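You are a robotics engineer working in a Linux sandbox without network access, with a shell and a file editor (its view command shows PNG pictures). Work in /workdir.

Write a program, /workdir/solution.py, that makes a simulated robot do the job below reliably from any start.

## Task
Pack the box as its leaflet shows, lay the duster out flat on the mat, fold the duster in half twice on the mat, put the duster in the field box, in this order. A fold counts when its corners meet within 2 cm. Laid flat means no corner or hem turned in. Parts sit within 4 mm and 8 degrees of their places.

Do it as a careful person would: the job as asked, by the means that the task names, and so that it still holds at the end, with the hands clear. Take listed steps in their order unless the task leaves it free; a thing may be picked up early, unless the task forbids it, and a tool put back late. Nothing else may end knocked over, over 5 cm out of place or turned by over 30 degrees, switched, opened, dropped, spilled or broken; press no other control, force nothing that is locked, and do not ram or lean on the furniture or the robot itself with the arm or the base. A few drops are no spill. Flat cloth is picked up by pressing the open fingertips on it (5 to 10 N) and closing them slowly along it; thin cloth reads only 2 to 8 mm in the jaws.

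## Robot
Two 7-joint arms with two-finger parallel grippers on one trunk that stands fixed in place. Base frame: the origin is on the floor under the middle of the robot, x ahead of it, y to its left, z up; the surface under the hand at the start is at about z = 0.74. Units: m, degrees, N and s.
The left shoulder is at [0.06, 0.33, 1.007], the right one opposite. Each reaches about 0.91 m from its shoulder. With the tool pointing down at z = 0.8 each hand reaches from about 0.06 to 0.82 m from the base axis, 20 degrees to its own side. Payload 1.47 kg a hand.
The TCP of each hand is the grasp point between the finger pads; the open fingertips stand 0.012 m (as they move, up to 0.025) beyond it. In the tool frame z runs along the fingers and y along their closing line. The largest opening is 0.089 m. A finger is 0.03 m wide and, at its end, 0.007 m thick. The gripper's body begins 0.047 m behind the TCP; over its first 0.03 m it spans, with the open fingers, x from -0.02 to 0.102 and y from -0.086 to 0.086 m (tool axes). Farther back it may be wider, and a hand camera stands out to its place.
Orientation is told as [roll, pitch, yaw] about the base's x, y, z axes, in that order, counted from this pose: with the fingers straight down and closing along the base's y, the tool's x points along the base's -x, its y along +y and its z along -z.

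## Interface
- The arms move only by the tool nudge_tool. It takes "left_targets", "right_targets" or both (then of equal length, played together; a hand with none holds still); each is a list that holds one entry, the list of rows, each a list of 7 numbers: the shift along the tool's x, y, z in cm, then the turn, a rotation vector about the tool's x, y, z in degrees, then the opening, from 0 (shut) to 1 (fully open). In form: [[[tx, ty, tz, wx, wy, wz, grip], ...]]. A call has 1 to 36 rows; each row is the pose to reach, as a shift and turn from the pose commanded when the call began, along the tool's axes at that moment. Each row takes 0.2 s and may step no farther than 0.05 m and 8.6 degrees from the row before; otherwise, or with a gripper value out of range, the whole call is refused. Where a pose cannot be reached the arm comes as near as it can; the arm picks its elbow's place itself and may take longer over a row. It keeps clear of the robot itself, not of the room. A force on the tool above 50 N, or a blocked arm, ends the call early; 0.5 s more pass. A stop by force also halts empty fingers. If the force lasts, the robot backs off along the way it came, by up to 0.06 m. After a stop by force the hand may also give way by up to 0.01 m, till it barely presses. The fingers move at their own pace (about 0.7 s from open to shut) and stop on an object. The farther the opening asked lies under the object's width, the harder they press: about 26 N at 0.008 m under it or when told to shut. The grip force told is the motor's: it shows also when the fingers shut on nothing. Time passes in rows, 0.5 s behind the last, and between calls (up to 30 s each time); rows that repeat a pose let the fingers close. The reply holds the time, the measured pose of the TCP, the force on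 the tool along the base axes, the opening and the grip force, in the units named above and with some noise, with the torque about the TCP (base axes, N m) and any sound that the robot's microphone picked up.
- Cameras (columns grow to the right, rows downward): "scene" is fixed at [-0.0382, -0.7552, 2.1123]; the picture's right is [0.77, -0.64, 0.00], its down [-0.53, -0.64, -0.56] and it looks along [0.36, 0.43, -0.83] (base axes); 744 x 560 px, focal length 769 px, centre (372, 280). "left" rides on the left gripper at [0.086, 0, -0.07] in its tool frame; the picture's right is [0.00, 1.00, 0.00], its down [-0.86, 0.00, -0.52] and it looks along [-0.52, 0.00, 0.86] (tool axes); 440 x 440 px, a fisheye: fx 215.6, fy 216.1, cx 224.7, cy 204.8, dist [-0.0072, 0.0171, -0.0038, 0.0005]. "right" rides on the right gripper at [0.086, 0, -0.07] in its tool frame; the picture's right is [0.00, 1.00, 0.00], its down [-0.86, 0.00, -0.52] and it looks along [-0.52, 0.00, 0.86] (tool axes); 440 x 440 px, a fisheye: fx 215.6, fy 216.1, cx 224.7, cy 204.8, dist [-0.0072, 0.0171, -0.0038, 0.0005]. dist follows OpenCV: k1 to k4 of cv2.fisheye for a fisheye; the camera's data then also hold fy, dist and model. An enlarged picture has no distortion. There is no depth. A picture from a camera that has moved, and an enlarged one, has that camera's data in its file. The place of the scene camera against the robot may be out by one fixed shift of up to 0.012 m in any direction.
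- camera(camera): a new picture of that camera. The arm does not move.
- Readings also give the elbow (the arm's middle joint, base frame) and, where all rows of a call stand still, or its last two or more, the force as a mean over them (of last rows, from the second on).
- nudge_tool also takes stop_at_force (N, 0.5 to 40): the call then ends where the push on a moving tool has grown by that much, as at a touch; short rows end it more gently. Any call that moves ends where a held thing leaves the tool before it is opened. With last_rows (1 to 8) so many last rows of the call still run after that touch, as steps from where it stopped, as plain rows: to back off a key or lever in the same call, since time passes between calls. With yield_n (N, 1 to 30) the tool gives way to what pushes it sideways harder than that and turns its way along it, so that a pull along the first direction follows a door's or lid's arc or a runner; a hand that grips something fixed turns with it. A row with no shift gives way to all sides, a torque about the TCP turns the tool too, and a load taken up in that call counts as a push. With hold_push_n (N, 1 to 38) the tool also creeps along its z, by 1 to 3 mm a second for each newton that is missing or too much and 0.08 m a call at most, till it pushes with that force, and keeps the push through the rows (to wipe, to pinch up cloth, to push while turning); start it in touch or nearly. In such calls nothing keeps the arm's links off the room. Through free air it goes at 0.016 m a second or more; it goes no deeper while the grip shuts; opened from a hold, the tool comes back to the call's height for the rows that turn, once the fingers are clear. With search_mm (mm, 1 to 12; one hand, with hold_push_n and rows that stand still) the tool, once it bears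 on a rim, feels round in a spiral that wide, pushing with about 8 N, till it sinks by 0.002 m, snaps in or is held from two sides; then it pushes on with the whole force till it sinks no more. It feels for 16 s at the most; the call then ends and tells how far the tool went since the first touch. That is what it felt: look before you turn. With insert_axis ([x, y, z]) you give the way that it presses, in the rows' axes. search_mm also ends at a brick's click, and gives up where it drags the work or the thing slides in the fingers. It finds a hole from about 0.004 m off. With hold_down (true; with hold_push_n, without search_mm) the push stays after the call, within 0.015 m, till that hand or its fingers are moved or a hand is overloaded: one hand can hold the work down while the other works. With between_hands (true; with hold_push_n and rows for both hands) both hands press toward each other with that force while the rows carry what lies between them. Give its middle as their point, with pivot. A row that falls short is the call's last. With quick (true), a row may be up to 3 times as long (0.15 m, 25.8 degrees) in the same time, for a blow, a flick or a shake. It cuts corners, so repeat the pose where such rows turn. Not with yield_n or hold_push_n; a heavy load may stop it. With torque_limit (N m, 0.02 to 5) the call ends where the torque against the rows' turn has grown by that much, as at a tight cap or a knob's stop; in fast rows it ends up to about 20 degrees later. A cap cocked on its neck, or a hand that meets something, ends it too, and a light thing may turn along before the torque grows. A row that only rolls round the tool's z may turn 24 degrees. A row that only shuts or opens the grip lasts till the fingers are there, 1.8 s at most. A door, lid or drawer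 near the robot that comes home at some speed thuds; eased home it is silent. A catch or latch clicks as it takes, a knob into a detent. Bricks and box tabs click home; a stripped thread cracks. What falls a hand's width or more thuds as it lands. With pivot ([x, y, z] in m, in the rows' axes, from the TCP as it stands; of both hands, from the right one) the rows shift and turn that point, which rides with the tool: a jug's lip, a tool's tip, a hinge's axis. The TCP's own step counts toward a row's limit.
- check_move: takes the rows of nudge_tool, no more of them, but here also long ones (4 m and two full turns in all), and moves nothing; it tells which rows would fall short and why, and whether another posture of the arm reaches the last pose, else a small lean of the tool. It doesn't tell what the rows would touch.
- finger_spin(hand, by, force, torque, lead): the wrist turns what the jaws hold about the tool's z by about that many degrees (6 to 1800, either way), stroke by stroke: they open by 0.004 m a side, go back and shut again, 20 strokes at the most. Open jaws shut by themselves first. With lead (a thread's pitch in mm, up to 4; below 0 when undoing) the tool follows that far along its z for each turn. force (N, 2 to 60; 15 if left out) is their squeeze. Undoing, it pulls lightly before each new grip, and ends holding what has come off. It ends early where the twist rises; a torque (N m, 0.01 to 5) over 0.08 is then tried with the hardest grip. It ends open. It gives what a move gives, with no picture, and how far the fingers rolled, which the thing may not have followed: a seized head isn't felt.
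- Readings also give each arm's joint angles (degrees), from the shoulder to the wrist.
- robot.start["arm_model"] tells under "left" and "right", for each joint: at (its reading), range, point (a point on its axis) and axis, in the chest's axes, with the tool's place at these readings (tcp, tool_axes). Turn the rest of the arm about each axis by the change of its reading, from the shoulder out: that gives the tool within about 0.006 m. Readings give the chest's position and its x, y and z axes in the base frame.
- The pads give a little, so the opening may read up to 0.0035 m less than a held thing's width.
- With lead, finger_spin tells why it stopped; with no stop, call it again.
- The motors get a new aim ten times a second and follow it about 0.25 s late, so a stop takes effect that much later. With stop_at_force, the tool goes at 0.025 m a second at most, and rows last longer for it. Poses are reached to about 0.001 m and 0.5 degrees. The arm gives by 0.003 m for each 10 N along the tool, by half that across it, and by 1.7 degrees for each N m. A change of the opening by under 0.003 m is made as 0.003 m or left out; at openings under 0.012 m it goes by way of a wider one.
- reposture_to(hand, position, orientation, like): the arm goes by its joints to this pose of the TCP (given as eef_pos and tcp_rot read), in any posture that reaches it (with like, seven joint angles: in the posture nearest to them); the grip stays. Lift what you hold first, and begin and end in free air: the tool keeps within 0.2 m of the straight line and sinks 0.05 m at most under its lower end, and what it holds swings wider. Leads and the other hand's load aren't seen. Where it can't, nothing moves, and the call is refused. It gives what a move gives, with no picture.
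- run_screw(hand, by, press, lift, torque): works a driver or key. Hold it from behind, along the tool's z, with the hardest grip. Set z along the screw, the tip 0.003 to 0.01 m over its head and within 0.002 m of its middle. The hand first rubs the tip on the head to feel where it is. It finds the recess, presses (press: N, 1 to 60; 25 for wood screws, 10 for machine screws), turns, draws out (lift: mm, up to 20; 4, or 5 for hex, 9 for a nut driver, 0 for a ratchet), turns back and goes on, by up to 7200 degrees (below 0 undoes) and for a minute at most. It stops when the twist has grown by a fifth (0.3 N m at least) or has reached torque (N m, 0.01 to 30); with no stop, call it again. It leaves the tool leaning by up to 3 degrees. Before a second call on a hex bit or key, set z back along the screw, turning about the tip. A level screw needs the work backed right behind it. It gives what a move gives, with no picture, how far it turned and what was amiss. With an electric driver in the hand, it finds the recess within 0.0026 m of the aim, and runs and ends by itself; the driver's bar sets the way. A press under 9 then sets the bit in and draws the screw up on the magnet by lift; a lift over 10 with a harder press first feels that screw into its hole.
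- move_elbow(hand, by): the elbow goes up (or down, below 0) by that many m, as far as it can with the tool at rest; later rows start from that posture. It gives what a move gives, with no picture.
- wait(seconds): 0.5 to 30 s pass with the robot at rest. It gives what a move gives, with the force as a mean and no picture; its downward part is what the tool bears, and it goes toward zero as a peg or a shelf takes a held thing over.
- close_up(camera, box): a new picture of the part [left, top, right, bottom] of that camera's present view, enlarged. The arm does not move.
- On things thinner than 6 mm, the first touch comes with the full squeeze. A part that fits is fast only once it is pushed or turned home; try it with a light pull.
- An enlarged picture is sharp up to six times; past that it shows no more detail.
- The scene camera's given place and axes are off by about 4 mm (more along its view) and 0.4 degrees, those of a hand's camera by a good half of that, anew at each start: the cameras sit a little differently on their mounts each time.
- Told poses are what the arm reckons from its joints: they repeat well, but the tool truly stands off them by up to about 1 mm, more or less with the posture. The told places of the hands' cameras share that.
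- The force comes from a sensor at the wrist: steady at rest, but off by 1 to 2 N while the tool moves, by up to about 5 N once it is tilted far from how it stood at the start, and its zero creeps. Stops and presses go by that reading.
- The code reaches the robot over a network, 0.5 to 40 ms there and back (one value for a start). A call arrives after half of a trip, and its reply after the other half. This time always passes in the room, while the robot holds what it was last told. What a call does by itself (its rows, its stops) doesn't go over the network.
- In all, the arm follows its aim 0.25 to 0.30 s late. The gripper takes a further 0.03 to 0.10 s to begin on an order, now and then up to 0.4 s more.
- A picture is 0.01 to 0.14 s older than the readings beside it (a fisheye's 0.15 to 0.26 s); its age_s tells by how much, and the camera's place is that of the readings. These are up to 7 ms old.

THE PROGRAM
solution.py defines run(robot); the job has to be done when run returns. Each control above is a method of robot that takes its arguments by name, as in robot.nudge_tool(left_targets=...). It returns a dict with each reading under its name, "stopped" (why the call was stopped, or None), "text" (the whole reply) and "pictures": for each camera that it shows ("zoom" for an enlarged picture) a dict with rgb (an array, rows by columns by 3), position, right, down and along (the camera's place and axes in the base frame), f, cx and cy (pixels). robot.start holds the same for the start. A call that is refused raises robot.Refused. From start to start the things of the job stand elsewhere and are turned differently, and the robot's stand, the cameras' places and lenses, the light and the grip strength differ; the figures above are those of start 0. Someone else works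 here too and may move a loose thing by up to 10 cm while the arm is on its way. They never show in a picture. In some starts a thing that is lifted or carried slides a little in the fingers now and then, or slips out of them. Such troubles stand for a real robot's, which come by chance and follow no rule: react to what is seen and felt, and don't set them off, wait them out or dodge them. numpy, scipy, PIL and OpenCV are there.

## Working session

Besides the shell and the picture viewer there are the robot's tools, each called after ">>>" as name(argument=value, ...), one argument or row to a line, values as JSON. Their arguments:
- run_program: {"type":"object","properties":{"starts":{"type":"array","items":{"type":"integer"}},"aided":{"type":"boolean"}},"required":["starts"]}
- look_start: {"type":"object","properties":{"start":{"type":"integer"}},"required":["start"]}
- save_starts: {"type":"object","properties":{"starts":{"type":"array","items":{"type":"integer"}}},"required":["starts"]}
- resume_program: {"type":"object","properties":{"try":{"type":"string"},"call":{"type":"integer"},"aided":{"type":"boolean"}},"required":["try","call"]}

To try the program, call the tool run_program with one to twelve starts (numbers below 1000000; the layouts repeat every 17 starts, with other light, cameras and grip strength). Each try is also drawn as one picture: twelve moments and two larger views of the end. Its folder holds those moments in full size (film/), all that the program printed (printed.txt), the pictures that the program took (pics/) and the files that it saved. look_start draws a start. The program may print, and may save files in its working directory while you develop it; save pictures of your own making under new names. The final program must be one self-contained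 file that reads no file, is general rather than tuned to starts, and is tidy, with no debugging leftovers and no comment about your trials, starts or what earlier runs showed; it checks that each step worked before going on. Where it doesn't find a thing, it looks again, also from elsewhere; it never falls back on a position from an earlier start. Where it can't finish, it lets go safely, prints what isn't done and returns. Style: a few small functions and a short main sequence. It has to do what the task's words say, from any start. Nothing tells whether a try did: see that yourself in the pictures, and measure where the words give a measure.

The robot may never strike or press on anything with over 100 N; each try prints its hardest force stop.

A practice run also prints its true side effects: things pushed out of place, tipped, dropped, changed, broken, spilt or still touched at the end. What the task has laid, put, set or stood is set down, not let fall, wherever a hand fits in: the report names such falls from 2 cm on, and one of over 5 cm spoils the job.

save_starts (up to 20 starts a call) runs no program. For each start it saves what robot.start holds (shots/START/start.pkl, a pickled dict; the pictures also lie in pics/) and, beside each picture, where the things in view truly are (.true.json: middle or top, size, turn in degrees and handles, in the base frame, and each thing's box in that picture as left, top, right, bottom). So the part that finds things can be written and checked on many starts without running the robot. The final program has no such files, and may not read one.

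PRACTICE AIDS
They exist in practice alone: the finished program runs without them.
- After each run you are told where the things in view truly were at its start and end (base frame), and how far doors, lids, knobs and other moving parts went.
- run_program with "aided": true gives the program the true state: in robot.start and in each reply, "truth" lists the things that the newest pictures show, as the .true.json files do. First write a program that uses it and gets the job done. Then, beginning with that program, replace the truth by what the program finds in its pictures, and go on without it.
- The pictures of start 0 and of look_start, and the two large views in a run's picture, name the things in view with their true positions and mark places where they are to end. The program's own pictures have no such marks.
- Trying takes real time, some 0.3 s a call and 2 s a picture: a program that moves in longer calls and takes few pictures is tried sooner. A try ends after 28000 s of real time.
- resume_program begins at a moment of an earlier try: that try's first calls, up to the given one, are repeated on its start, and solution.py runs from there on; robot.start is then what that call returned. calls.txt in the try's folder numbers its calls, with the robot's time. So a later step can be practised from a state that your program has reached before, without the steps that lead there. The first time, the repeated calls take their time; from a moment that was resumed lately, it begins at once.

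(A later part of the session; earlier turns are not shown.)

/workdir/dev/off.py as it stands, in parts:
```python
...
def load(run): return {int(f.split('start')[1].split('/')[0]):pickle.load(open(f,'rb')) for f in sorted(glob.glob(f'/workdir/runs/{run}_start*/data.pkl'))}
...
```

```bash
cd /workdir; for s in 91 92 93 94 95 96 98 99 100 101 103 104; do echo -n "$s: "; grep -E "REPORT|TROUBLE|^STAGE" runs/093_start$s/log.txt | awk '/REPORT/{printf "%s:%s(%s) ", $2,$3,$6} /TROUBLE/{printf "[%s] ", $0} /STAGE/{printf "%s:%s ", $2,$3}'; echo; done; python3 dev/rel.py 093 | grep -v -E "VARIANT|lifted"
```

```text
91: None:8(0.182) unfurled:103(0.368) unfurled:229(0.882) redrawn:257(0.985) ironed:278(0.999) fold:316 fold:360 fold:375 stowed:400 
92: None:9(0.183) unfurled:108(0.86) redrawn:134(0.94) ironed:156(0.989) fold:194 fold:246 [TROUBLE the edges of the fold do not meet] None:252(0.275) [TROUBLE the place is out of reach] failed:290(0.145) [TROUBLE the duster does not lie flat] [TROUBLE the duster does not lie flat] 
93: None:8(0.177) unfurled:132(0.824) redrawn:157(0.965) ironed:180(1.031) fold:220 fold:268 fold:288 fold:303 stowed:327 
94: None:8(0.188) unfurled:115(0.929) redrawn:142(0.969) ironed:166(0.98) redrawn:195(0.917) redrawn:226(0.961) ironed:248(0.99) redrawn:280(0.951) [TROUBLE the duster does not lie flat] [TROUBLE the duster does not lie flat] 
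95: None:9(0.187) unfurled:176(0.601) redrawn:206(0.881) redrawn:232(1.001) ironed:253(0.997) redrawn:282(0.959) [TROUBLE the duster does not lie flat] [TROUBLE the duster does not lie flat] 
96: None:8(0.168) [TROUBLE the duster slipped] failed:52(0.256) unfurled:154(0.927) redrawn:183(0.964) ironed:204(0.985) fold:246 fold:290 fold:306 fold:327 stowed:351 
98: None:9(0.19) unfurled:112(0.537) unfurled:209(0.745) redrawn:241(0.949) ironed:262(0.991) redrawn:290(0.968) [TROUBLE the duster does not lie flat] [TROUBLE the duster does not lie flat] 
99: None:10(0.198) unfurled:111(0.756) redrawn:144(0.98) ironed:164(1.003) fold:196 fold:240 fold:259 [TROUBLE the edges of the fold do not meet] None:264(0.267) [TROUBLE the place is out of reach] failed:346(0.147) [TROUBLE the duster does not lie flat] [TROUBLE the duster does not lie flat] 
100: None:9(0.163) unfurled:130(0.911) redrawn:156(0.994) ironed:170(1.014) fold:211 fold:243 [TROUBLE the edges of the fold do not meet] None:249(0.481) unfurled:373(0.832) [TROUBLE the duster does not lie flat] [TROUBLE the duster does not lie flat] 
101: None:8(0.177) unfurled:129(0.651) redrawn:161(1.007) ironed:182(1.013) fold:225 fold:269 fold:284 fold:305 [TROUBLE the edges of the fold do not meet] [TROUBLE the edges of the fold do not meet] 
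103: None:8(0.184) unfurled:104(0.917) redrawn:132(1.002) ironed:148(1.006) fold:184 fold:224 fold:243 [TROUBLE the edges of the fold do not meet] None:249(0.273) unfurled:402(0.548) [TROUBLE the duster does not lie flat] [TROUBLE the duster does not lie flat] 
104: None:8(0.197) unfurled:103(0.418) unfurled:236(0.434) [TROUBLE no third corner shows] failed:310(0.243) [TROUBLE the duster does not lie flat] [TROUBLE the duster does not lie flat] 
093_start91
    strip  BO-BI [-4, -3, 7] TO-TI [-7, -3, 11] [2, 3, 0, 1]
    hang2        BO [-21, -8, 28]    TI [4, -9, 28]      TO [23, -9, 48]     BIz 31 xy 44 3d 48
    down         BO [-9, -6, 1]      TI [3, -11, 6]      TO [-17, -16, 11]   BIz  3 xy 23 3d 25
    fold         BO [-9, -6, 1]      TI [3, -10, 6]      TO [-16, -16, 11]   BIz  4 xy 23 3d 24
    fold         BO [-9, -6, 1]      TI [3, -11, 6]      TO [-16, -16, 11]   BIz  4 xy 23 3d 24
    carried      BO [-22, -15, 51]   TI [1, -9, 38]      TO [15, -15, 61]    BIz 39 xy 37 3d 38
    INBOX 0.259 -0.0116
    stowed       BO [-20, -19, 7]    TI [-1, -4, 15]     TO [-19, -10, 18]   BIz 12 xy 28 3d 28
093_start92
    strip  BO-BI [-5, 1, 14] TO-TI [-14, 2, 9] [2, 3, 0, 1]
    hang2        BO [-23, -5, 34]    TI [-3, 35, 2]      TO [20, 31, 23]     BIz 29 xy 56 3d 57
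    down         BO [-4, -6, 1]      TI [29, 33, 1]      TO [13, 31, 12]     BIz 12 xy 51 3d 51
    fold         BO [-4, -6, 1]      TI [34, 28, 1]      TO [17, 29, 11]     BIz 12 xy 51 3d 51
    TROUBLE the edges of the fold do not meet
    TROUBLE the place is out of reach
    TROUBLE the duster does not lie flat
    TROUBLE the duster does not lie flat
093_start93
    strip  BO-BI [-1, 2, 13] TO-TI [-10, 3, 4] [2, 3, 0, 1]
    hang2        BO [-26, 10, 30]    TI [-3, -8, 25]     TO [17, 12, 33]     BIz 28 xy 43 3d 43
    down         BO [-10, 9, 1]      TI [0, -7, 5]       TO [-8, 8, 7]       BIz  4 xy 19 3d 19
    fold         BO [-10, 9, 1]      TI [1, -8, 4]       TO [-7, 7, 7]       BIz  4 xy 20 3d 20
    fold         BO [-10, 9, 1]      TI [0, -10, 3]      TO [-8, -9, 8]      BIz  4 xy 21 3d 22
    fold         BO [-11, 9, 1]      TI [0, -10, 3]      TO [-8, -9, 8]      BIz  4 xy 22 3d 22
    carried      BO [-22, 0, 52]     TI [-4, -6, 40]     TO [12, -6, 58]     BIz 39 xy 35 3d 35
    INBOX 0.25 -0.0085
    stowed       BO [-15, -6, 7]     TI [0, -5, 12]      TO [-15, -2, 16]    BIz 11 xy 16 3d 17
093_start94
    TROUBLE the duster does not lie flat
    TROUBLE the duster does not lie flat
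093_start95
    TROUBLE the duster does not lie flat
    TROUBLE the duster does not lie flat
093_start96
    TROUBLE the duster slipped
    strip  BO-BI [-3, -1, 10] TO-TI [-9, 0, 14] [2, 3, 0, 1]
    hang2        BO [-24, 1, 22]     TI [-2, -7, 22]     TO [14, -14, 42]    BIz 24 xy 41 3d 45
    down         BO [-5, 0, 5]       TI [3, -6, 10]      TO [-17, -12, 19]   BIz  8 xy 21 3d 24
    fold         BO [-5, 0, 5]       TI [4, -6, 10]      TO [-15, -12, 19]   BIz  8 xy 20 3d 22
    fold         BO [-5, 0, 5]       TI [3, -6, 10]      TO [-16, -13, 19]   BIz  8 xy 21 3d 23
    fold         BO [-5, 0, 5]       TI [3, -6, 10]      TO [-17, -12, 19]   BIz  8 xy 21 3d 24
    carried      BO [-24, -6, 50]    TI [1, -1, 48]      TO [16, -1, 73]     BIz 50 xy 40 3d 46
    INBOX 0.241 -0.0131
    stowed       BO [-4, -3, 15]     TI [3, 4, 17]       TO [-18, 4, 24]     BIz 17 xy 21 3d 22
093_start98
    TROUBLE the duster does not lie flat
    TROUBLE the duster does not lie flat
093_start99
    strip  BO-BI [-1, 0, 7] TO-TI [-8, 0, 8] [0, 1, 2, 3]
    hang2        BO [-22, 11, 25]    TI [5, -7, 29]      TO [22, 14, 30]     BIz 24 xy 44 3d 44
    down         BO [-6, 3, 1]       TI [1, -9, 8]       TO [2, 14, 19]      BIz  3 xy 23 3d 26
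    fold         BO [-5, 4, 1]       TI [1, -8, 9]       TO [2, 15, 19]      BIz  3 xy 23 3d 25
    fold         BO [-5, 1, 1]       TI [3, -15, 7]      TO [-2, -11, 17]    BIz  2 xy 18 3d 20
    TROUBLE the edges of the fold do not meet
    TROUBLE the place is out of reach
    TROUBLE the duster does not lie flat
    TROUBLE the duster does not lie flat
093_start100
    strip  BO-BI [-9, -2, 0] TO-TI [-8, -1, 4] [2, 3, 0, 1]
    TROUBLE the edges of the fold do not meet
    TROUBLE the duster does not lie flat
    TROUBLE the duster does not lie flat
093_start101
    strip  BO-BI [-2, -2, 5] TO-TI [-2, -2, 0] [0, 1, 2, 3]
    hang2        BO [-18, -4, 29]    TI [9, -19, 25]     TO [11, -16, 38]    BIz 24 xy 31 3d 33
    down         BO [-8, -6, 1]      TI [5, -22, 1]      TO [-3, -23, 2]     BIz  1 xy 23 3d 23
    fold         BO [-9, -5, 1]      TI [4, -21, 1]      TO [-4, -23, 2]     BIz  1 xy 23 3d 23
    fold         BO [-8, -6, 1]      TI [5, -22, 1]      TO [-3, -23, 2]     BIz  1 xy 23 3d 23
    fold         BO [-8, -6, 1]      TI [3, -22, 1]      TO [-11, -22, 2]    BIz  1 xy 25 3d 25
    TROUBLE the edges of the fold do not meet
    TROUBLE the edges of the fold do not meet
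093_start103
    strip  BO-BI [-6, -3, 0] TO-TI [-6, -2, 3] [2, 3, 0, 1]
    hang2        BO [-25, -6, 31]    TI [0, -7, 28]      TO [8, 4, 31]       BIz 31 xy 34 3d 34
    down         BO [-8, -2, 4]      TI [3, -9, 11]      TO [5, 3, 10]       BIz  7 xy 14 3d 15
    fold         BO [-7, -2, 4]      TI [3, -9, 11]      TO [6, 3, 10]       BIz  7 xy 14 3d 15
    fold         BO [-7, -2, 3]      TI [4, -12, 7]      TO [0, -14, 7]      BIz  5 xy 15 3d 15
    TROUBLE the edges of the fold do not meet
    TROUBLE the duster does not lie flat
    TROUBLE the duster does not lie flat
093_start104
    TROUBLE no third corner shows
    TROUBLE the duster does not lie flat
    TROUBLE the duster does not lie flat
```

View /workdir/runs/093_start93/film.png

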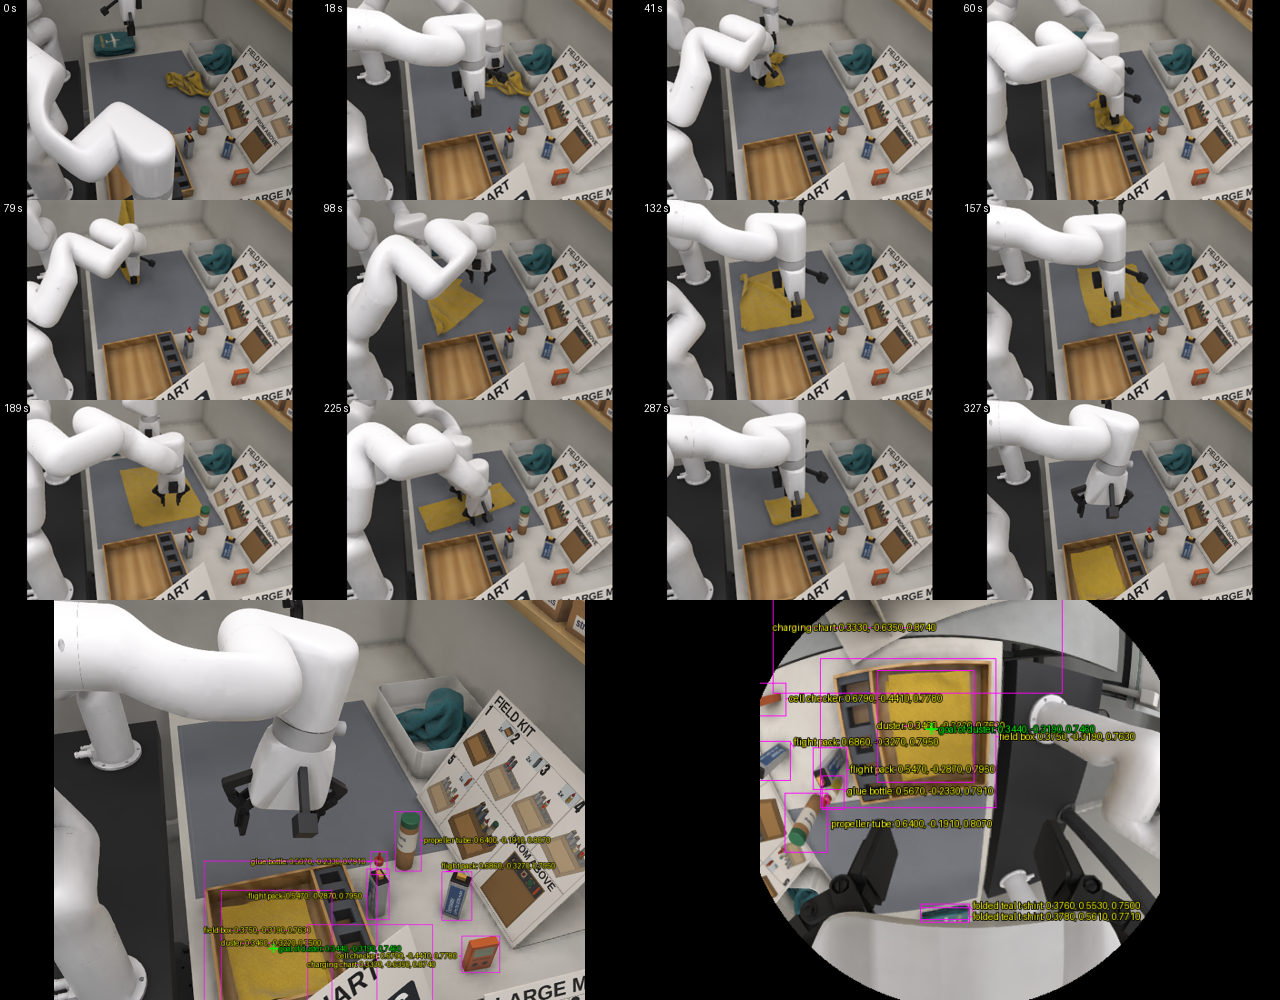

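```bash
cd /workdir; head -12 runs/093_start93/log.txt | cut -c1-330; head -12 runs/093_start93/calls.txt | cut -c1-200; python3 - <<'E'
import pickle,glob
for s in sorted(glob.glob('shots/*/start.pkl'),key=lambda p:int(p.split('/')[1])):
    d=pickle.load(open(s,'rb'))
    print(s.split('/')[1],d['right_eef_pos'],d['right_tcp_rot'],d['right_elbow'],d['right_joint angles'],'| L',d['left_eef_pos'],d['left_tcp_rot'])
E
```

```text
  [2s sim 2.4] 9 rows l [0.4579, 0.146, 1.1381] [-0.1, -0.1, 162.2] F [0.2, -0.2, -0.4] w 0.0887 e [0.08, 0.32, 1.3] q7 7 | r [0.3397, -0.6159, 1.0092] [0.0, 0.0, 0.0] F [0.0, 0.1, -0.1] w 0.0887 e [0.04, -0.32, 1.3] q7 135
  [5s sim 4.5] 8 rows l [0.48, 0.1206, 1.2009] [0.2, -0.1, -90.0] F [0.0, 0.1, -0.2] w 0.0887 e [0.13, 0.3, 1.3] q7 117 | r [0.3396, -0.616, 1.0093] [0.0, -0.1, 0.0] F [-0.1, 0.0, -0.1] w 0.0887 e [0.04, -0.32, 1.3] q7 135
  picture TRUTH [[0.62, 0.199, 0.741], [0.57, 0.119, 0.751], [0.777, 0.001, 0.741], [0.668, 0.119, 0.791]] open 0.17 top 0.835
VARIANT [1]
  [9s sim 6.9] 9 rows l [0.5003, 0.1554, 1.128] [0.0, -0.1, -90.1] F [-0.2, -0.3, 0.0] w 0.0887 e [0.11, 0.31, 1.3] q7 112 | r [0.4121, -0.2951, 1.0186] [0.1, -0.1, 162.1] F [0.3, 0.3, -0.3] w 0.0887 e [-0.01, -0.33, 1.3] q7 22
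  [12s sim 8.1] 3 rows l [0.5029, 0.1594, 1.1203] [0.0, -0.1, -90.1] F [0.0, -0.1, 0.0] w 0.0887 e [0.11, 0.31, 1.3] q7 111 | r [0.4199, -0.2605, 1.0199] [0.1, -0.1, 179.8] F [0.2, 0.0, 0.0] w 0.0887 e [0.0, -0.33, 1.3] q7 10
  picture TRUTH [[0.62, 0.199, 0.741], [0.57, 0.119, 0.751], [0.777, 0.001, 0.741], [0.668, 0.119, 0.791]] open 0.17 top 0.835
REPORT None 8 s share 0.177 off 130 bias -91 gaps [329, 165, 210, 1] true [331, 178, 215, 3] 0.17 0.835
  [15s sim 9.0] 1 rows l [0.5029, 0.1597, 1.1203] [0.0, -0.1, -90.1] F [-0.1, 0.1, 0.0] w 0.0887 e [0.11, 0.31, 1.3] q7 111 | r [0.4198, -0.2606, 1.0199] [-0.4, 0.0, -179.8] F [0.2, 0.3, -0.2] w 0.0887 e [0.0, -0.33, 1.3] q7 9
  [18s sim 11.1] 4 rows l [0.6178, 0.1774, 0.8547] [-0.1, 0.0, -90.2] F [0.0, 0.0, -0.1] w 0.0536 e [0.23, 0.28, 1.24] q7 104 | r [0.42, -0.2603, 1.0203] [-0.4, 0.0, -179.8] F [0.1, 0.0, -0.1] w 0.0887 e [-0.0, -0.33, 1.3] q7 9
  [25s sim 12.3] 3 rows l [0.6189, 0.1757, 0.7655] [0.1, -0.1, -89.7] F [0.4, -0.4, 3.4] w 0.0536 e [0.26, 0.26, 1.21] q7 104 | r [0.42, -0.2604, 1.0204] [-0.4, 0.0, -179.8] F [0.1, 0.2, 0.0] w 0.0887 e [-0.0, -0.33, 1.3] q7 9
  [35s sim 13.6] 4 rows l [0.6196, 0.1761, 0.7642] [0.5, -0.2, -90.1] F [0.7, -0.4, 7.0] w 0.0542 e [0.27, 0.27, 1.21] q7 103 | r [0.4199, -0.2604, 1.0204] [-0.4, 0.0, -179.8] F [0.1, 0.1, -0.1] w 0.0887 e [-0.0, -0.33, 1.3] q7 9
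1 2.4 s nudge_tool
2 4.5 s nudge_tool
3 4.5 s close_up
4 6.9 s nudge_tool
5 8.1 s nudge_tool
6 8.1 s close_up
7 8.2 s close_up
8 9.0 s nudge_tool
9 11.1 s nudge_tool
10 12.3 s nudge_tool
11 13.6 s nudge_tool
12 17.8 s nudge_tool
0 [0.271, -0.6704, 1.0773] [0.1, -0.1, 0.1] [0.0228, -0.3241, 1.302] [-36.2, -16.1, -18.8, 114.5, -5.1, 80.9, 126.4] | L [0.3884, 0.048, 1.0602] [0.0, 0.0, 0.0]
1 [0.2825, -0.6628, 1.0552] [0.0, 0.0, 0.0] [0.0419, -0.31, 1.3031] [-53.2, -15.3, -2.7, 118.3, -0.7, 77.0, 124.4] | L [0.3838, 0.0784, 1.0568] [0.1, -0.1, -0.2]
2 [0.3361, -0.6201, 1.0821] [0.0, 0.0, 0.0] [0.0502, -0.304, 1.303] [-55.2, -15.3, 7.5, 113.8, 2.0, 81.4, 131.7] | L [0.376, 0.1119, 1.0876] [-0.1, 0.0, 0.0]
3 [0.2813, -0.6639, 1.0321] [0.0, 0.0, 0.0] [0.082, -0.2871, 1.301] [-87.8, -17.3, 27.4, 121.8, 8.2, 73.9, 116.3] | L [0.4474, 0.119, 1.0442] [0.0, 0.0, 0.0]
4 [0.5021, -0.4265, 1.0113] [0.0, 0.0, 0.0] [0.092, -0.3173, 1.303] [-54.3, -6.2, 40.2, 114.8, 4.3, 70.0, 164.3] | L [0.5027, 0.1023, 0.9881] [0.0, 0.0, 0.0]
5 [0.4858, -0.3331, 1.0235] [0.0, -0.1, -0.1] [0.0721, -0.4379, 1.284] [71.5, -24.6, -61.3, 117.6, -22.1, 75.8, -161.7] | L [0.457, 0.0735, 1.01] [0.0, 0.0, 0.0]
6 [0.2877, -0.6594, 1.0959] [0.0, 0.0, 0.0] [0.0431, -0.312, 1.3041] [-51.9, -14.9, -3.0, 111.2, -0.7, 83.6, 125.3] | L [0.3834, 0.0788, 1.0543] [0.0, 0.0, -0.1]
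7 [0.2818, -0.6636, 1.0288] [0.0, -0.1, 0.0] [0.0661, -0.296, 1.3029] [-75.0, -15.8, 16.5, 122.4, 4.7, 72.9, 119.5] | L [0.4572, 0.0716, 1.0309] [0.0, 0.0, 0.0]
8 [0.3399, -0.6161, 1.0305] [0.1, 0.0, 0.0] [0.05, -0.3041, 1.303] [-54.4, -15.3, 7.8, 122.1, 2.2, 73.1, 132.4] | L [0.5693, 0.2475, 0.987] [0.0, 0.0, 0.1]
9 [0.267, -0.6727, 1.0862] [0.1, -0.1, 0.0] [0.0221, -0.3251, 1.3019] [-35.7, -16.1, -19.7, 112.9, -5.3, 82.4, 126.0] | L [0.4605, 0.0373, 1.0008] [0.0, 0.0, -0.1]
10 [0.4683, -0.3082, 1.0197] [0.0, 0.0, 0.0] [0.0641, -0.443, 1.2819] [69.5, -26.6, -55.9, 121.2, -22.5, 75.6, -157.5] | L [0.482, 0.0844, 1.0217] [0.0, 0.1, 0.0]
11 [0.2776, -0.6659, 1.0257] [0.0, 0.0, 0.0] [0.0549, -0.303, 1.303] [-65.4, -15.2, 7.5, 122.9, 2.0, 72.2, 121.2] | L [0.457, 0.0766, 1.0395] [0.0, -0.1, 0.0]
13 [0.429, -0.3903, 1.0892] [-0.1, 0.0, 0.1] [0.04, -0.2219, 1.284] [-61.7, -28.4, 39.9, 116.3, 17.7, 86.4, 153.4] | L [0.4939, 0.1059, 1.0368] [0.0, -0.1, 0.1]
14 [0.3115, -0.6416, 1.066] [0.0, 0.0, -0.1] [0.0409, -0.3119, 1.3028] [-48.4, -15.3, -2.3, 116.5, -0.6, 78.8, 129.5] | L [0.4572, 0.0754, 1.0041] [0.0, 0.0, 0.1]
15 [0.4356, -0.3652, 1.0496] [0.0, 0.0, -0.1] [0.0411, -0.2028, 1.2761] [-64.5, -31.6, 46.2, 122.2, 22.5, 81.6, 153.7] | L [0.4533, 0.094, 1.0321] [0.0, 0.0, 0.0]
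16 [0.2825, -0.6626, 1.0958] [0.0, 0.0, 0.0] [0.043, -0.3118, 1.3039] [-52.6, -14.9, -3.1, 111.3, -0.8, 83.6, 124.6] | L [0.4838, 0.0846, 1.0233] [0.0, 0.0, 0.0]
```

```bash
cd /workdir; cat dev/pack.py
```

```text
# ---------------------------------------------------------------- packing the box

HOVER = 0.93                        # height of the TCP with the fingertips over the tallest part
SLIDE = 0.02                        # how far a part may slide down in the jaws
SUNK = FOAM_TOP - BOX_FLOOR
# Spots on the mat, from its middle: for changing a grip, and for parts that are in the way.
NEAR_SPOTS, FAR_SPOTS = [(-0.12, -0.13), (-0.12, -0.03)], [(-0.1, 0.07), (-0.18, 0.09), (-0.06, 0)]


def hand_place(q):
    """The hand at a pose, as a place whose z runs from the fingertips to the wrist and whose x points away from the camera."""
    return np.r_[np.c_[orient(q[3], q[4:6]) @ TOOL_DOWN, q[:3]], [[0, 0, 0, 1]]]


def tips(width):
    """How far the fingertips stand beyond the TCP."""
    return LOW - TABLE - retreat(width / FULL_OPEN)


def backed(q, by):
    """A pose drawn back along the fingers."""
    return np.r_[put(hand_place(q), [0, 0, by]), q[3:]]


def clearance(q, points):
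    """The least gap between the hand at a pose and these points."""
    u, v, rise = put(np.linalg.inv(hand_place(q)), points).T
    rise, half = rise + tips(q[6] * FULL_OPEN), q[6] * FULL_OPEN / 2
    fingers = [abs(u) - 0.0175, 0.9 * (abs(v) - half - 0.007 - 0.47 * rise), -rise]
    body = [u - 0.025, -u - 0.105, abs(v) - 0.088, 0.79 * abs(v) - 0.61 * u - 0.088, 0.07 - rise]
    return min(np.max(fingers, 0).min(), np.max(body, 0).min())


class Grip:
    """A hold on a part: the place of the hand in the part's axes, and the width between the jaws."""

    def __init__(self, kind, hand):
        self.kind, self.hand = kind, hand
        self.width = kind.size[int(abs(hand[1, 1]) > 0.7)]
        self.fits = upright(hand) and (kind.round or abs(hand[1, 1]) > 0.7 and (kind is PACK or hand[0, 0] < 0))
        self.squeeze = 0.005 if kind.round else 0.008

    def pose(self, place, gap=None):
        """The hand's pose with the part at this place, and the jaws shut on it or this much wider."""
        hand = place @ self.hand
        yaw, lean = angles(hand[:3, :3] @ TOOL_DOWN)
        ahead = azimuth('right', hand[:3, 3])
        return pose(hand[:3, 3], ahead + (yaw - ahead) % 360, lean, (self.width + (gap or -self.squeeze)) / FULL_OPEN)

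    def place(self, q):
        """Where the part is with the hand at this pose."""
        return hand_place(q) @ np.linalg.inv(self.hand)

    def clearance(self, q, points):
        """The least gap between these points and the hand with its part."""
        return min(clearance(q, points), self.kind.clearance(self.place(q), points))


def grip_at(kind, fingertips):
    """The grip with the fingertips at this place in the part's axes."""
    return Grip(kind, moved(fingertips, [0, 0, tips(Grip(kind, fingertips).width)]))


def grips_from_above(kind, place):
    """The grips on the upper end of a standing part or across a lying one, as (flaw, grip)."""
    if abs(place[2, 2]) > 0.7:
        end = np.eye(4) if upright(place) else moved(np.eye(4), 2 * kind.middle, [180, 0, 0])
        for turn, rise in itertools.product(range(0, 360, 10 if kind.round else 90), (0, 0.005, 0.01, 0.015)):
            grip = grip_at(kind, end @ frame(0, 0, turn, kind.hold + rise))
            yield 0.3 * rise + 0.01 * (not grip.fits), grip
    else:
        for turn, roll, along, sink in itertools.product((0, 180), (0, -22, 22), (0, -0.012, 0.012, -0.024, 0.024), (0.012, 0.004, -0.008)):
            middle = put(place, [0, 0, 0.45 * kind.shoulder + along])
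            depth = min(sink, middle[2] - TABLE - (0.014 if roll else 0.003))
            if depth > (0.001 if kind.round else 0.011 + middle[2] - put(place, kind.corners)[:, 2].max()):
                fingertips = moved(moved(frame(*middle[:2], bearing(place[:, 2]) + turn, middle[2]), [0, 0, 0], [roll, 0, 0]), [0, 0, -depth])
                yield 0.1 * abs(along) - 0.3 * depth + 0.0004 * abs(roll), grip_at(kind, np.linalg.inv(place) @ fingertips)


class Packer:
    def __init__(self, arms, mat):
        self.arms, self.mat, self.error, self.gains = arms, mat, np.zeros(6), np.ones(3)
        self.box, self.loose, self.packed, self.grip = None, [], 0, None
        self.suspect, self.failed, self.searches = None, [], 0
        # The backs of the signs on the next table.
        self.signs = np.array([[x, mat[1] - 0.69, z] for x in np.arange(0.2, 0.9, 0.01) for z in (0.76, 0.88, 1.005)])

    def slot(self, index):
        return moved(self.box, [FOAM_X, SLOTS[index][1], BOX_FLOOR], [0, 0, -90])

    def bay(self):
        """The box's free compartment."""
        return Rect(*put(self.box, [BAY_X, 0, 0])[:2], bearing(self.box[:, 0]), 0.195, 0.242)

    def known(self):
        return self.loose + [(SLOTS[i][0], self.slot(i)) for i in range(self.packed)]

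    def missing(self):
        kinds = [kind for kind, _ in SLOTS]
        return [kind for kind in dict.fromkeys(kinds) if kinds.count(kind) > sum(k is kind for k, _ in self.known())]

    def obstacles(self, but=None):
        walls = [put(self.box, beads(corners)) for corners, _ in RIM + FOAM + HOLES]
        return np.vstack([put(place, kind.skin) for kind, place in self.known() if place is not but] + walls + [self.signs])

    def go(self, poses, **options):
        if not self.arms.move({'right': poses}, **options):
            raise Trouble('the hand was stopped on its way')

    # ---- looking

    def view(self, centre, height, yaw=90):
        self.arms.aim_camera({'right': reaching('right', [*(np.asarray(centre[:2]) - 0.05 * unit(yaw)), height], yaw, 1)})

    def look(self, points, error=None):
        pic = remounted(self.arms.zoom('right', points), self.error if error is None else error)
        return {**pic, 'rgb': np.uint8(np.clip(pic['rgb'] * self.gains, 0, 255))}

    def locate_box(self):
        """Finds the box, and from two opposite views its exact place and the error of the camera's mount."""
        stages = [(0.015, RIM + FOAM), (0.008, RIM + FOAM)] + [(reach, RIM + FOAM + HOLES) for reach in (0.004, 0.002, 0.001)]
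        for centre in self.mat + [[0, -0.44], [-0.08, -0.55], [-0.08, -0.3]]:
            self.view(centre, 1.14)
            pic = self.look(square(centre, (0.3, 0.24)))
            box, self.gains = find_box(pic, centre), self.gains * colour_gains(pic)
            if box is not None:
                pics = []
                for yaw in (270, 90):
                    self.view(put(box, [FOAM_X, 0, 0]), 0.99, yaw)
                    pics.append(self.look(square(box[:2, 3], (0.15, 0.14), TABLE + BOX[2]), np.zeros(6)))
                box, share, error = fit_box(pics, box, stages, calibrate=True)
                note('BOX', box[:2, 3] * 1000, round(bearing(box[:, 0]), 2), round(share, 2), error * [1e3, 1e3, 1e3, 1, 1, 1])  # debug
                if share > 0.3:
                    self.box, self.error = box, self.error if self.packed else error
                    return
        raise Trouble('the field box is not in sight')

    def may_rest(self, kind, centre, radius, in_slots):
        """A test whether a place is near this point, within reach, and clear of the foam and of the known parts."""
        to_foam, known = np.linalg.inv(moved(self.box, [FOAM_X, 0, 0])), [put(place, k.middle) for k, place in self.known()]

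        def allowed(place):
            spine = put(place, np.outer(np.linspace(0, 2, 5), kind.middle))
            return (dist(spine[2, :2], centre[:2]) < radius and dist(spine[2, :2], SHOULDER['right'][:2]) < 0.69 and 0.2 < spine[2, 0] < 0.735
                    and (in_slots and upright(place) or (abs(put(to_foam, spine)) > [0.03, 0.125, FOAM_TOP - 0.01]).any(1).all())
                    and all(dist(spine[2], middle) > 0.022 for middle in known))
        return allowed

    def explained(self):
        """The solids whose colours in a picture need no other part to explain them."""
        parts = [(put(place, kind.corners), colour) for kind, place in self.known() for _, colour in kind.solids + kind.labels]
        return parts + [(put(self.box, corners), 'wood') for corners, _ in HOLES]

    def examine(self, kind, middle):
        """Looks at a spot from two sides, and lists the part if it is there."""
        over, pics = [middle[0], max(middle[1], self.mat[1] - 0.59), 0.975], []
        for yaw in (90, 270) if self.arms.now('right')[3] < 180 else (270, 90):
            self.arms.aim_camera({'right': reaching('right', over, yaw + (0, 40, -30)[self.searches % 3], 0.6)})
            pics.append(self.look(square(middle, (0.095, 0.095), 0.785)))
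            keep('examine', pics[-1], self.arms)  # debug
        score, place = find_in_space(pics, kind, self.may_rest(kind, middle, 0.06, True), self.explained())
        note('EXAMINE', kind.name, middle, round(score, 2), *(() if place is None else (put(place, kind.middle), 'tilt', round(np.degrees(np.arccos(place[2, 2]))), truth_near(kind, place))))  # debug
        if score > max(0.52, 0.62 - 0.025 * self.searches) and self.may_rest(kind, middle, 0.08, True)(place):
            flat = levelled(kind, place)
            self.loose.append((kind, flat if abs(put(flat, kind.corners) - put(place, kind.corners)).max() < 0.008 else place))

    def survey(self):
        """Lists the parts that are not packed yet. While some are missing, it looks farther round, and for fallen ones."""
        self.loose, examined = [], []
        near, aside = (put(self.box, [0.165, -0.01, 0])[:2], 90), (self.mat + [-0.14, -0.03], 90)
        others = [(self.box[:2, 3], 90), (put(self.box, [0.2, -0.03, 0])[:2], 270), (self.mat + [0.08, -0.17], 270), (near[0] + [0.05, -0.1], 90)]
        for index, (centre, yaw) in enumerate([near, aside, near] + others + [aside]):
            self.view(centre, 1.14, yaw)
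            pic = self.look(square(centre + [0.04, 0], (0.17, 0.22), 0.82))
            keep('survey', pic, self.arms)  # debug
            for kind in self.missing():
                found = find_standing(pic, kind, self.may_rest(kind, centre, 0.3, False))
                note('SURVEY', index, kind.name, [(round(s, 2), np.round(p[:2, 3] * 1000).tolist(), round(bearing(p[:, 0]))) for s, p in found if s > 0.4])  # debug
                for score, place in found:
                    if score > (0.72 if kind is CHECKER else 0.62) and kind is not self.suspect and kind in self.missing():
                        self.loose.append((kind, place))
            for kind in self.missing() if index > 1 else ():
                for score, place in find_fallen(pic, kind, self.may_rest(kind, centre, 0.3, True), self.explained())[:20]:
                    middle = put(place, kind.middle)
                    fresh = all(dist(middle[:2], m[:2]) > 0.05 for k, m in examined if k is kind) and self.may_rest(kind, centre, 0.3, True)(place)
                    if fresh and score > (0.6 if kind is PACK else 0.5) - 0.035 * (index - 2) and kind in self.missing():
                        examined.append((kind, middle))
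                        self.examine(kind, middle)
            if not self.missing():
                return

    def seated(self):
        """Whether the next slot holds its part."""
        kind, place = SLOTS[self.packed][0], self.slot(self.packed)
        q = pose([*place[:2, 3], HOVER + 0.01], bearing(self.box[:, 0]) + 90, grip=0.6)
        if dist(q[:3], self.arms.pos('right')) > 0.02:
            self.arms.aim_camera({'right': q})
        pic = self.look(put(place, prism(0.07, 0.07, SUNK, kind.size[2])))
        keep('placed', pic, self.arms)  # debug
        score = max(resemblance(pic, kind, moved(place, [x, y, 0]), SUNK)[0] for x in (-0.002, 0, 0.002) for y in (-0.002, 0, 0.002))
        note('SEATED', kind.name, round(score, 2), truth_near(kind, place))  # debug
        return score > 0.6

    # ---- taking

    def grips(self, kind, place):
        """The ways to take a part, as (merit, grip)."""
        others = self.obstacles(but=place)
        others = np.vstack([others[np.linalg.norm(others[:, :2] - place[:2, 3], axis=1) < 0.25], [0, 0, 0]])
        for flaw, grip in grips_from_above(kind, place):
            q = grip.pose(place, 0.012)
            gap, strain = clearance(q, others), wrist_turn('right', q, q[3])
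            failures = sum(dist(q[:3], f[:3]) < 0.01 and abs(q[3] - f[3]) < 30 for f in self.failed)
            if gap > 0.002 and strain < 166 and failures < 2:
                yield (min(gap, 0.012) - flaw - 0.00001 * abs(q[3] - 90) - 0.1 * max(0, hull(q)[:, 0].max() - 0.75)
                       - 0.0003 * max(0, strain - 150) - 0.005 * failures), grip

    def choose(self):
        """The part for the next slot or, if the fingers have no room there, a part beside it."""
        wanted = [(kind, place) for kind, place in self.loose if kind is SLOTS[self.packed][0]]
        self.searches = 0 if wanted else self.searches + 1
        if not wanted:
            raise Trouble('the next part is not in sight')
        apart = [min(dist(put(place, kind.middle)[:2], put(w, k.middle)[:2]) for k, w in wanted) for kind, place in self.loose]
        options = [(merit - 0.02 * (not upright(place)) - 10 * d, (kind, place))
                   for d, (kind, place) in zip(apart, self.loose) if d < 0.15 for merit, _ in self.grips(kind, place)]
        return max(options, key=lambda option: option[0], default=(0, wanted[0]))[1]

    def inspect(self, kind, place, q):
        """Corrects a standing part's place by a close look from above this pose."""
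        height = max(HOVER, *(put(p, k.corners)[:, 2].max() + 0.045 for k, p in self.loose))
        if self.arms.pos('right')[2] < 1:
            self.go([self.arms.now('right') + 0.06 * UP, pose([*q[:2], 0.99], q[3], grip=q[6])], quick=True)
        self.arms.aim_camera({'right': pose([*q[:2], height], q[3], grip=q[6])})
        pic = self.look(put(place, prism(0.07, 0.07, 0, kind.size[2])))
        keep('hover', pic, self.arms)  # debug
        score, seen = next(iter(find_standing(pic, kind, lambda p: dist(p[:2, 3], place[:2, 3]) < 0.03)), (0, place))
        note('HOVER', round(score, 2), np.round(seen[:2, 3] * 1000, 1), round(bearing(seen[:, 0]), 1), upright(seen), truth_near(kind, seen))  # debug
        if score < 0.6:
            raise Trouble('the part is not where it was')
        place[:] = seen

    def approach(self, kind, place):
        """The grip for a part, or None. Over one that was only seen from afar, it hovers till a close look confirms its place."""
        arms, afar = self.arms, kind is not self.suspect and place[2, 2] > 0.999 and place[2, 3] < TABLE + 0.001
        for looks in range(5):
            def here(q):
                return looks > 0 and dist(q[:2], arms.pos('right')[:2]) < 0.015 and abs(q[3] - arms.now('right')[3]) < 25
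            _, grip = max(self.grips(kind, place), key=lambda g: g[0] + 0.003 * here(g[1].pose(place)), default=(0, None))
            note('GRIP', kind.name, *(() if grip is None else (grip.fits, grip.pose(place), 'gap', round(clearance(grip.pose(place, 0.012), self.obstacles(but=place)), 4))))  # debug
            if grip is None or not afar or here(grip.pose(place)):
                break
            self.inspect(kind, place, grip.pose(place, 0.012))
        return grip

    def descend(self, q, last, force):
        """Goes to a pose from above, and feels its way over the last stretch along the fingers."""
        near = backed(q, last)
        self.go([near + max(0, self.arms.pos('right')[2] - near[2]) * UP, near], step=0.035)
        self.arms.move({'right': [q]}, stop_at_force=force)

    def take(self, grip, place):
        arms, q = self.arms, grip.pose(place, 0.012)
        self.failed.append(q)
        self.descend(q, put(np.linalg.inv(hand_place(q)) @ place, grip.kind.corners)[:, 2].max() + tips(grip.width) + 0.008, 6)
        note('TAKE', 1000 * (arms.pos('right') - q[:3]), arms.force('right'))  # debug
        if dist(arms.pos('right'), q[:3]) > 0.007:
            raise Trouble('the fingers meet something')
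        arms.send({'right': [arms.but('right', grip=grip.pose(place)[6])] * 2})
        self.grip = Grip(grip.kind, np.linalg.inv(place) @ hand_place(arms.now('right')))
        self.loose = [(k, p) for k, p in self.loose if p is not place]
        self.check_hold()
        self.failed.pop()

    def pull_clear(self, kind, place):
        """Slides or rolls a lying part sideways, into the open, under the shut fingertips."""
        things, middle = self.obstacles(but=place), put(place, [0, 0, 0.5 * kind.shoulder])
        sides = bearing(place[:, 2]) + np.array([90, -90])
        side = max(sides, key=lambda b: kind.clearance(frame(*0.03 * unit(b), 0, 0.03) @ place, things) + clearance(
            pose([*(middle[:2] + 0.04 * unit(b)), LOW], b), things))
        top = np.r_[middle[:2] + 0.004 * unit(side), middle[2] + tips(0)]
        poses = [pose(top, azimuth('right', top) + (yaw - azimuth('right', top)) % 360) for yaw in (side, side + 180)]
        q = max(poses, key=lambda q: min(0.003, clearance(q + 0.012 * UP, things)) - 0.001 * max(0, wrist_turn('right', q, q[3]) - 150))
        stroke, gain = (0.018, 0.009) if kind.round else (0.035, 0.035)
        for done in np.arange(0, 0.03, gain):
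            self.descend(shifted(q, side, done), 0.04, 2)
            self.arms.send({'right': [shifted(self.arms.now('right'), side, t * stroke) for t in (0, 0.2, 0.4, 0.6, 0.8, 1, 1)]}, hold_push_n=4)
            note('PULL', self.arms.pos('right'), self.arms.force('right'))  # debug
            self.go([self.arms.now('right') + 0.012 * UP])
        self.let_go()

    def holding(self):
        return self.grip is not None and abs(self.arms.width('right') - self.grip.width) < 0.003

    def check_hold(self):
        if not self.holding():
            raise Trouble('the part is not in the jaws')

    # ---- putting

    def carry(self, goal):
        """Carries the part to a little above this pose, just high enough to clear what stands on the way even if it slides."""
        start, things, goal = self.arms.now('right'), self.obstacles(), goal + (SLIDE + 0.01) * UP
        way = np.linspace(start, goal, 30)
        height = next((z for z in np.arange(max(start[2] + SLIDE, goal[2]), 1.04, 0.005)
                       if all(self.grip.clearance(q + (z - SLIDE - q[2]) * UP, things) > 0.008 for q in way)), 1.04)
        note('CARRY', round(height, 3))  # debug
        self.go([np.r_[q[:2], height, q[3:6], goal[6]] for q in (start, start, goal)] + [goal] * 3, step=0.04)
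        self.check_hold()

    def regauge(self):
        """Sees how the upright part really sits in the jaws."""
        kind, q = self.grip.kind, self.arms.now('right')
        place = self.grip.place(q)
        pic = self.look(put(place, prism(0.06, 0.06, -0.03, kind.size[2])))
        keep('held', pic, self.arms)  # debug
        seen, score = fit_held(pic, kind, place)
        rel = np.linalg.inv(place) @ seen  # debug
        note('HELD', round(score, 2), rel[:3, 3] * 1000, Rot.from_matrix(rel[:3, :3]).as_rotvec(degrees=True), truth_near(kind, seen))  # debug
        if score > 0.6:
            self.grip = Grip(kind, np.linalg.inv(seen) @ hand_place(q))

    def lower(self, q, force):
        """Goes down toward a pose till the part bears on something; returns the way that is left."""
        self.arms.move({'right': [q - 0.004 * UP]}, step=0.005, stop_at_force=force)
        note('DOWN', round(1000 * (self.arms.pos('right')[2] - q[2]), 1), self.arms.force('right'), self.arms.state['right_torque'])  # debug
        return self.arms.pos('right')[2] - q[2]

    def let_go(self):
        """Opens the jaws a little and draws the fingers out along their length."""
        arms = self.arms
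        q, self.grip = arms.but('right', grip=min(1, (arms.width('right') + 0.012) / FULL_OPEN)), None
        back = backed(q, 0.045)
        high = back + max(0, HOVER + 0.01 - back[2]) * UP
        arms.send({'right': [q]})
        arms.move({'right': [back, high] + [pose(high[:3], q[3], grip=q[6])] * 2})

    def insert(self):
        arms, kind = self.arms, self.grip.kind
        self.grip = Grip(kind, frame(0, 0, 180, self.grip.hand[2, 3]))
        self.carry(self.grip.pose(self.slot(self.packed)) + (BOX[2] - BOX_FLOOR) * UP)
        pic = self.look(put(self.slot(self.packed), prism(0.16, 0.12, 0.03, 0.04)))
        keep('slot', pic, arms)  # debug
        box, share, _ = fit_box([pic], self.box, [(reach, RIM + FOAM + HOLES) for reach in (0.003, 0.0015, 0.001)])
        note('SLOT', (put(box, [FOAM_X, SLOTS[self.packed][1], 0]) - self.slot(self.packed)[:3, 3])[:2] * 1000, round(bearing(box[:, 0]), 2), round(share, 2))  # debug
        if share < 0.38:
            raise Trouble('the box is not where it was')
        self.box = box
        self.regauge()
        q = self.grip.pose(self.slot(self.packed))
        self.go([q + (SUNK + 0.012) * UP, q + (SUNK + 0.006) * UP])
        if self.lower(q, 5) > SUNK - 0.008 and self.holding():
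            arms.send({'right': [arms.now('right')] * 3}, hold_push_n=10, search_mm=4)
            note('SEARCH', 1000 * (arms.pos('right') - q[:3]), arms.force('right'), arms.state['right_torque'])  # debug
        if arms.pos('right')[2] - q[2] > SUNK - 0.008:
            raise Trouble('the part does not find its slot')
        self.let_go()

    def set_down(self, place, spots, turns, room=0.02):
        """Puts the part on the mat, tilted as at this place, at the spot and turn that leave room and spare the wrist."""
        grip, things = self.grip, self.obstacles()

        def resting(spot, turn):
            turned = frame(0, 0, turn) @ place
            corners = put(turned, grip.kind.corners)
            return frame(*(self.mat + spot - corners.mean(0)[:2]), 0, TABLE - corners[:, 2].min()) @ turned

        def merit(place):
            q = grip.pose(place, 0.03)
            return min(room, grip.clearance(q, things)) - 0.001 * max(0, wrist_turn('right', q, q[3]) - 130)
        place = max((resting(spot, turn) for spot in spots for turn in turns), key=merit)
        self.carry(grip.pose(place))
        self.lower(grip.pose(place), 2.5)
        self.let_go()
        return place

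    def set_aside(self, spots):
        """Puts the part on the mat; if it is upright, turned so that it can be taken as its slot needs it."""
        place = levelled(self.grip.kind, self.grip.place(self.arms.now('right')))
        self.set_down(place, spots, np.arange(-90, 90, 30) - bearing(place[:, 0 if abs(place[2, 2]) > 0.7 else 2]))

    def stand_up(self):
        """Lays the lying part on the mat, takes it aslant there and tips it upright."""
        kind, heading = self.grip.kind, azimuth('right', self.mat + NEAR_SPOTS[0]) + 90
        place = levelled(kind, self.grip.place(self.arms.now('right')))
        middle = put(self.set_down(place, NEAR_SPOTS, [heading - bearing(place[:, 2])], 0.05), kind.middle)
        listed = len(self.loose)
        self.examine(kind, middle)
        if len(self.loose) == listed or abs(self.loose[-1][1][2, 2]) > 0.3:
            raise Trouble('the part does not lie where it was laid')
        place = self.loose[-1][1]
        tip = put(place, [0, 0, kind.hold - 0.012])
        aslant = moved(frame(*tip[:2], bearing(place[:, 2]), max(tip[2] - 0.003, TABLE + 0.014)), [0, 0, 0], [0, 50, 0])
        self.take(grip_at(kind, np.linalg.inv(place) @ aslant), place)
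        self.go([self.grip.pose(place) + 0.07 * UP])
        self.set_down(np.eye(4), NEAR_SPOTS, [heading + 90 - bearing(self.grip.hand[:, 1])], 0.04)

    def handle(self, kind, place):
        """Brings a part one step nearer to its slot, or out of the way. Tells whether it went into its slot."""
        grip = self.approach(kind, place)
        if grip is None:
            if abs(place[2, 2]) > 0.7:
                raise Trouble('the fingers have no room')
            self.pull_clear(kind, place)
            return False
        self.take(grip, place)
        if kind is not SLOTS[self.packed][0]:
            self.set_aside(FAR_SPOTS)
        elif place[2, 2] < -0.7:
            self.set_down(moved(np.eye(4), [0, 0, 0], [0, 130, 0]), NEAR_SPOTS, azimuth('right', self.mat + NEAR_SPOTS[0]) + np.array([90, -90]), 0.04)
        elif not upright(place):
            self.stand_up()
        elif not grip.fits:
            self.set_aside(NEAR_SPOTS + FAR_SPOTS)
        else:
            self.insert()
            return True
        return False

    def recover(self):
        """After trouble, frees the hand and sees anew where the box is."""
        try:
            if self.holding():
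                self.set_aside(NEAR_SPOTS + FAR_SPOTS)
        except Trouble:
            pass
        self.let_go()
        self.locate_box()

    def pack(self):
        self.locate_box()
        for attempt in range(40):
            kind = SLOTS[self.packed][0]
            try:
                self.survey()
                kind, place = self.choose()
                self.packed += self.handle(kind, place) and self.seated()
                self.suspect = None if upright(place) else kind
            except Trouble as trouble:
                note('TROUBLE', trouble, [(t['name'][:6], t['centre'], t['tilt']) for t in _things(self.arms.robot.camera(camera='right')) if t['name'] == kind.name])  # debug
                self.recover()
                self.packed += self.seated()
                self.suspect = kind
            if self.arms.state['time_s'] > CAP: return  # debug
            if self.packed == len(SLOTS):
                return
        raise Trouble('the box is not packed')


def locate_mat(arms):
    """The middle of the mat, as the left hand's camera sees it."""
    for centre, yaw in (([0.48, 0.07], 270), ([0.48, 0.07], 90), ([0.44, 0.15], 250), ([0.5, 0], 270)):
        arms.aim_camera({'left': reaching('left', [*(centre - 0.05 * unit(yaw)), 1.2], yaw, 1)})
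        mat = find_mat(arms.zoom('left', square(centre, (0.32, 0.4))), centre)
        if mat is not None:
            return mat
    raise Trouble('the mat is not in sight')
```

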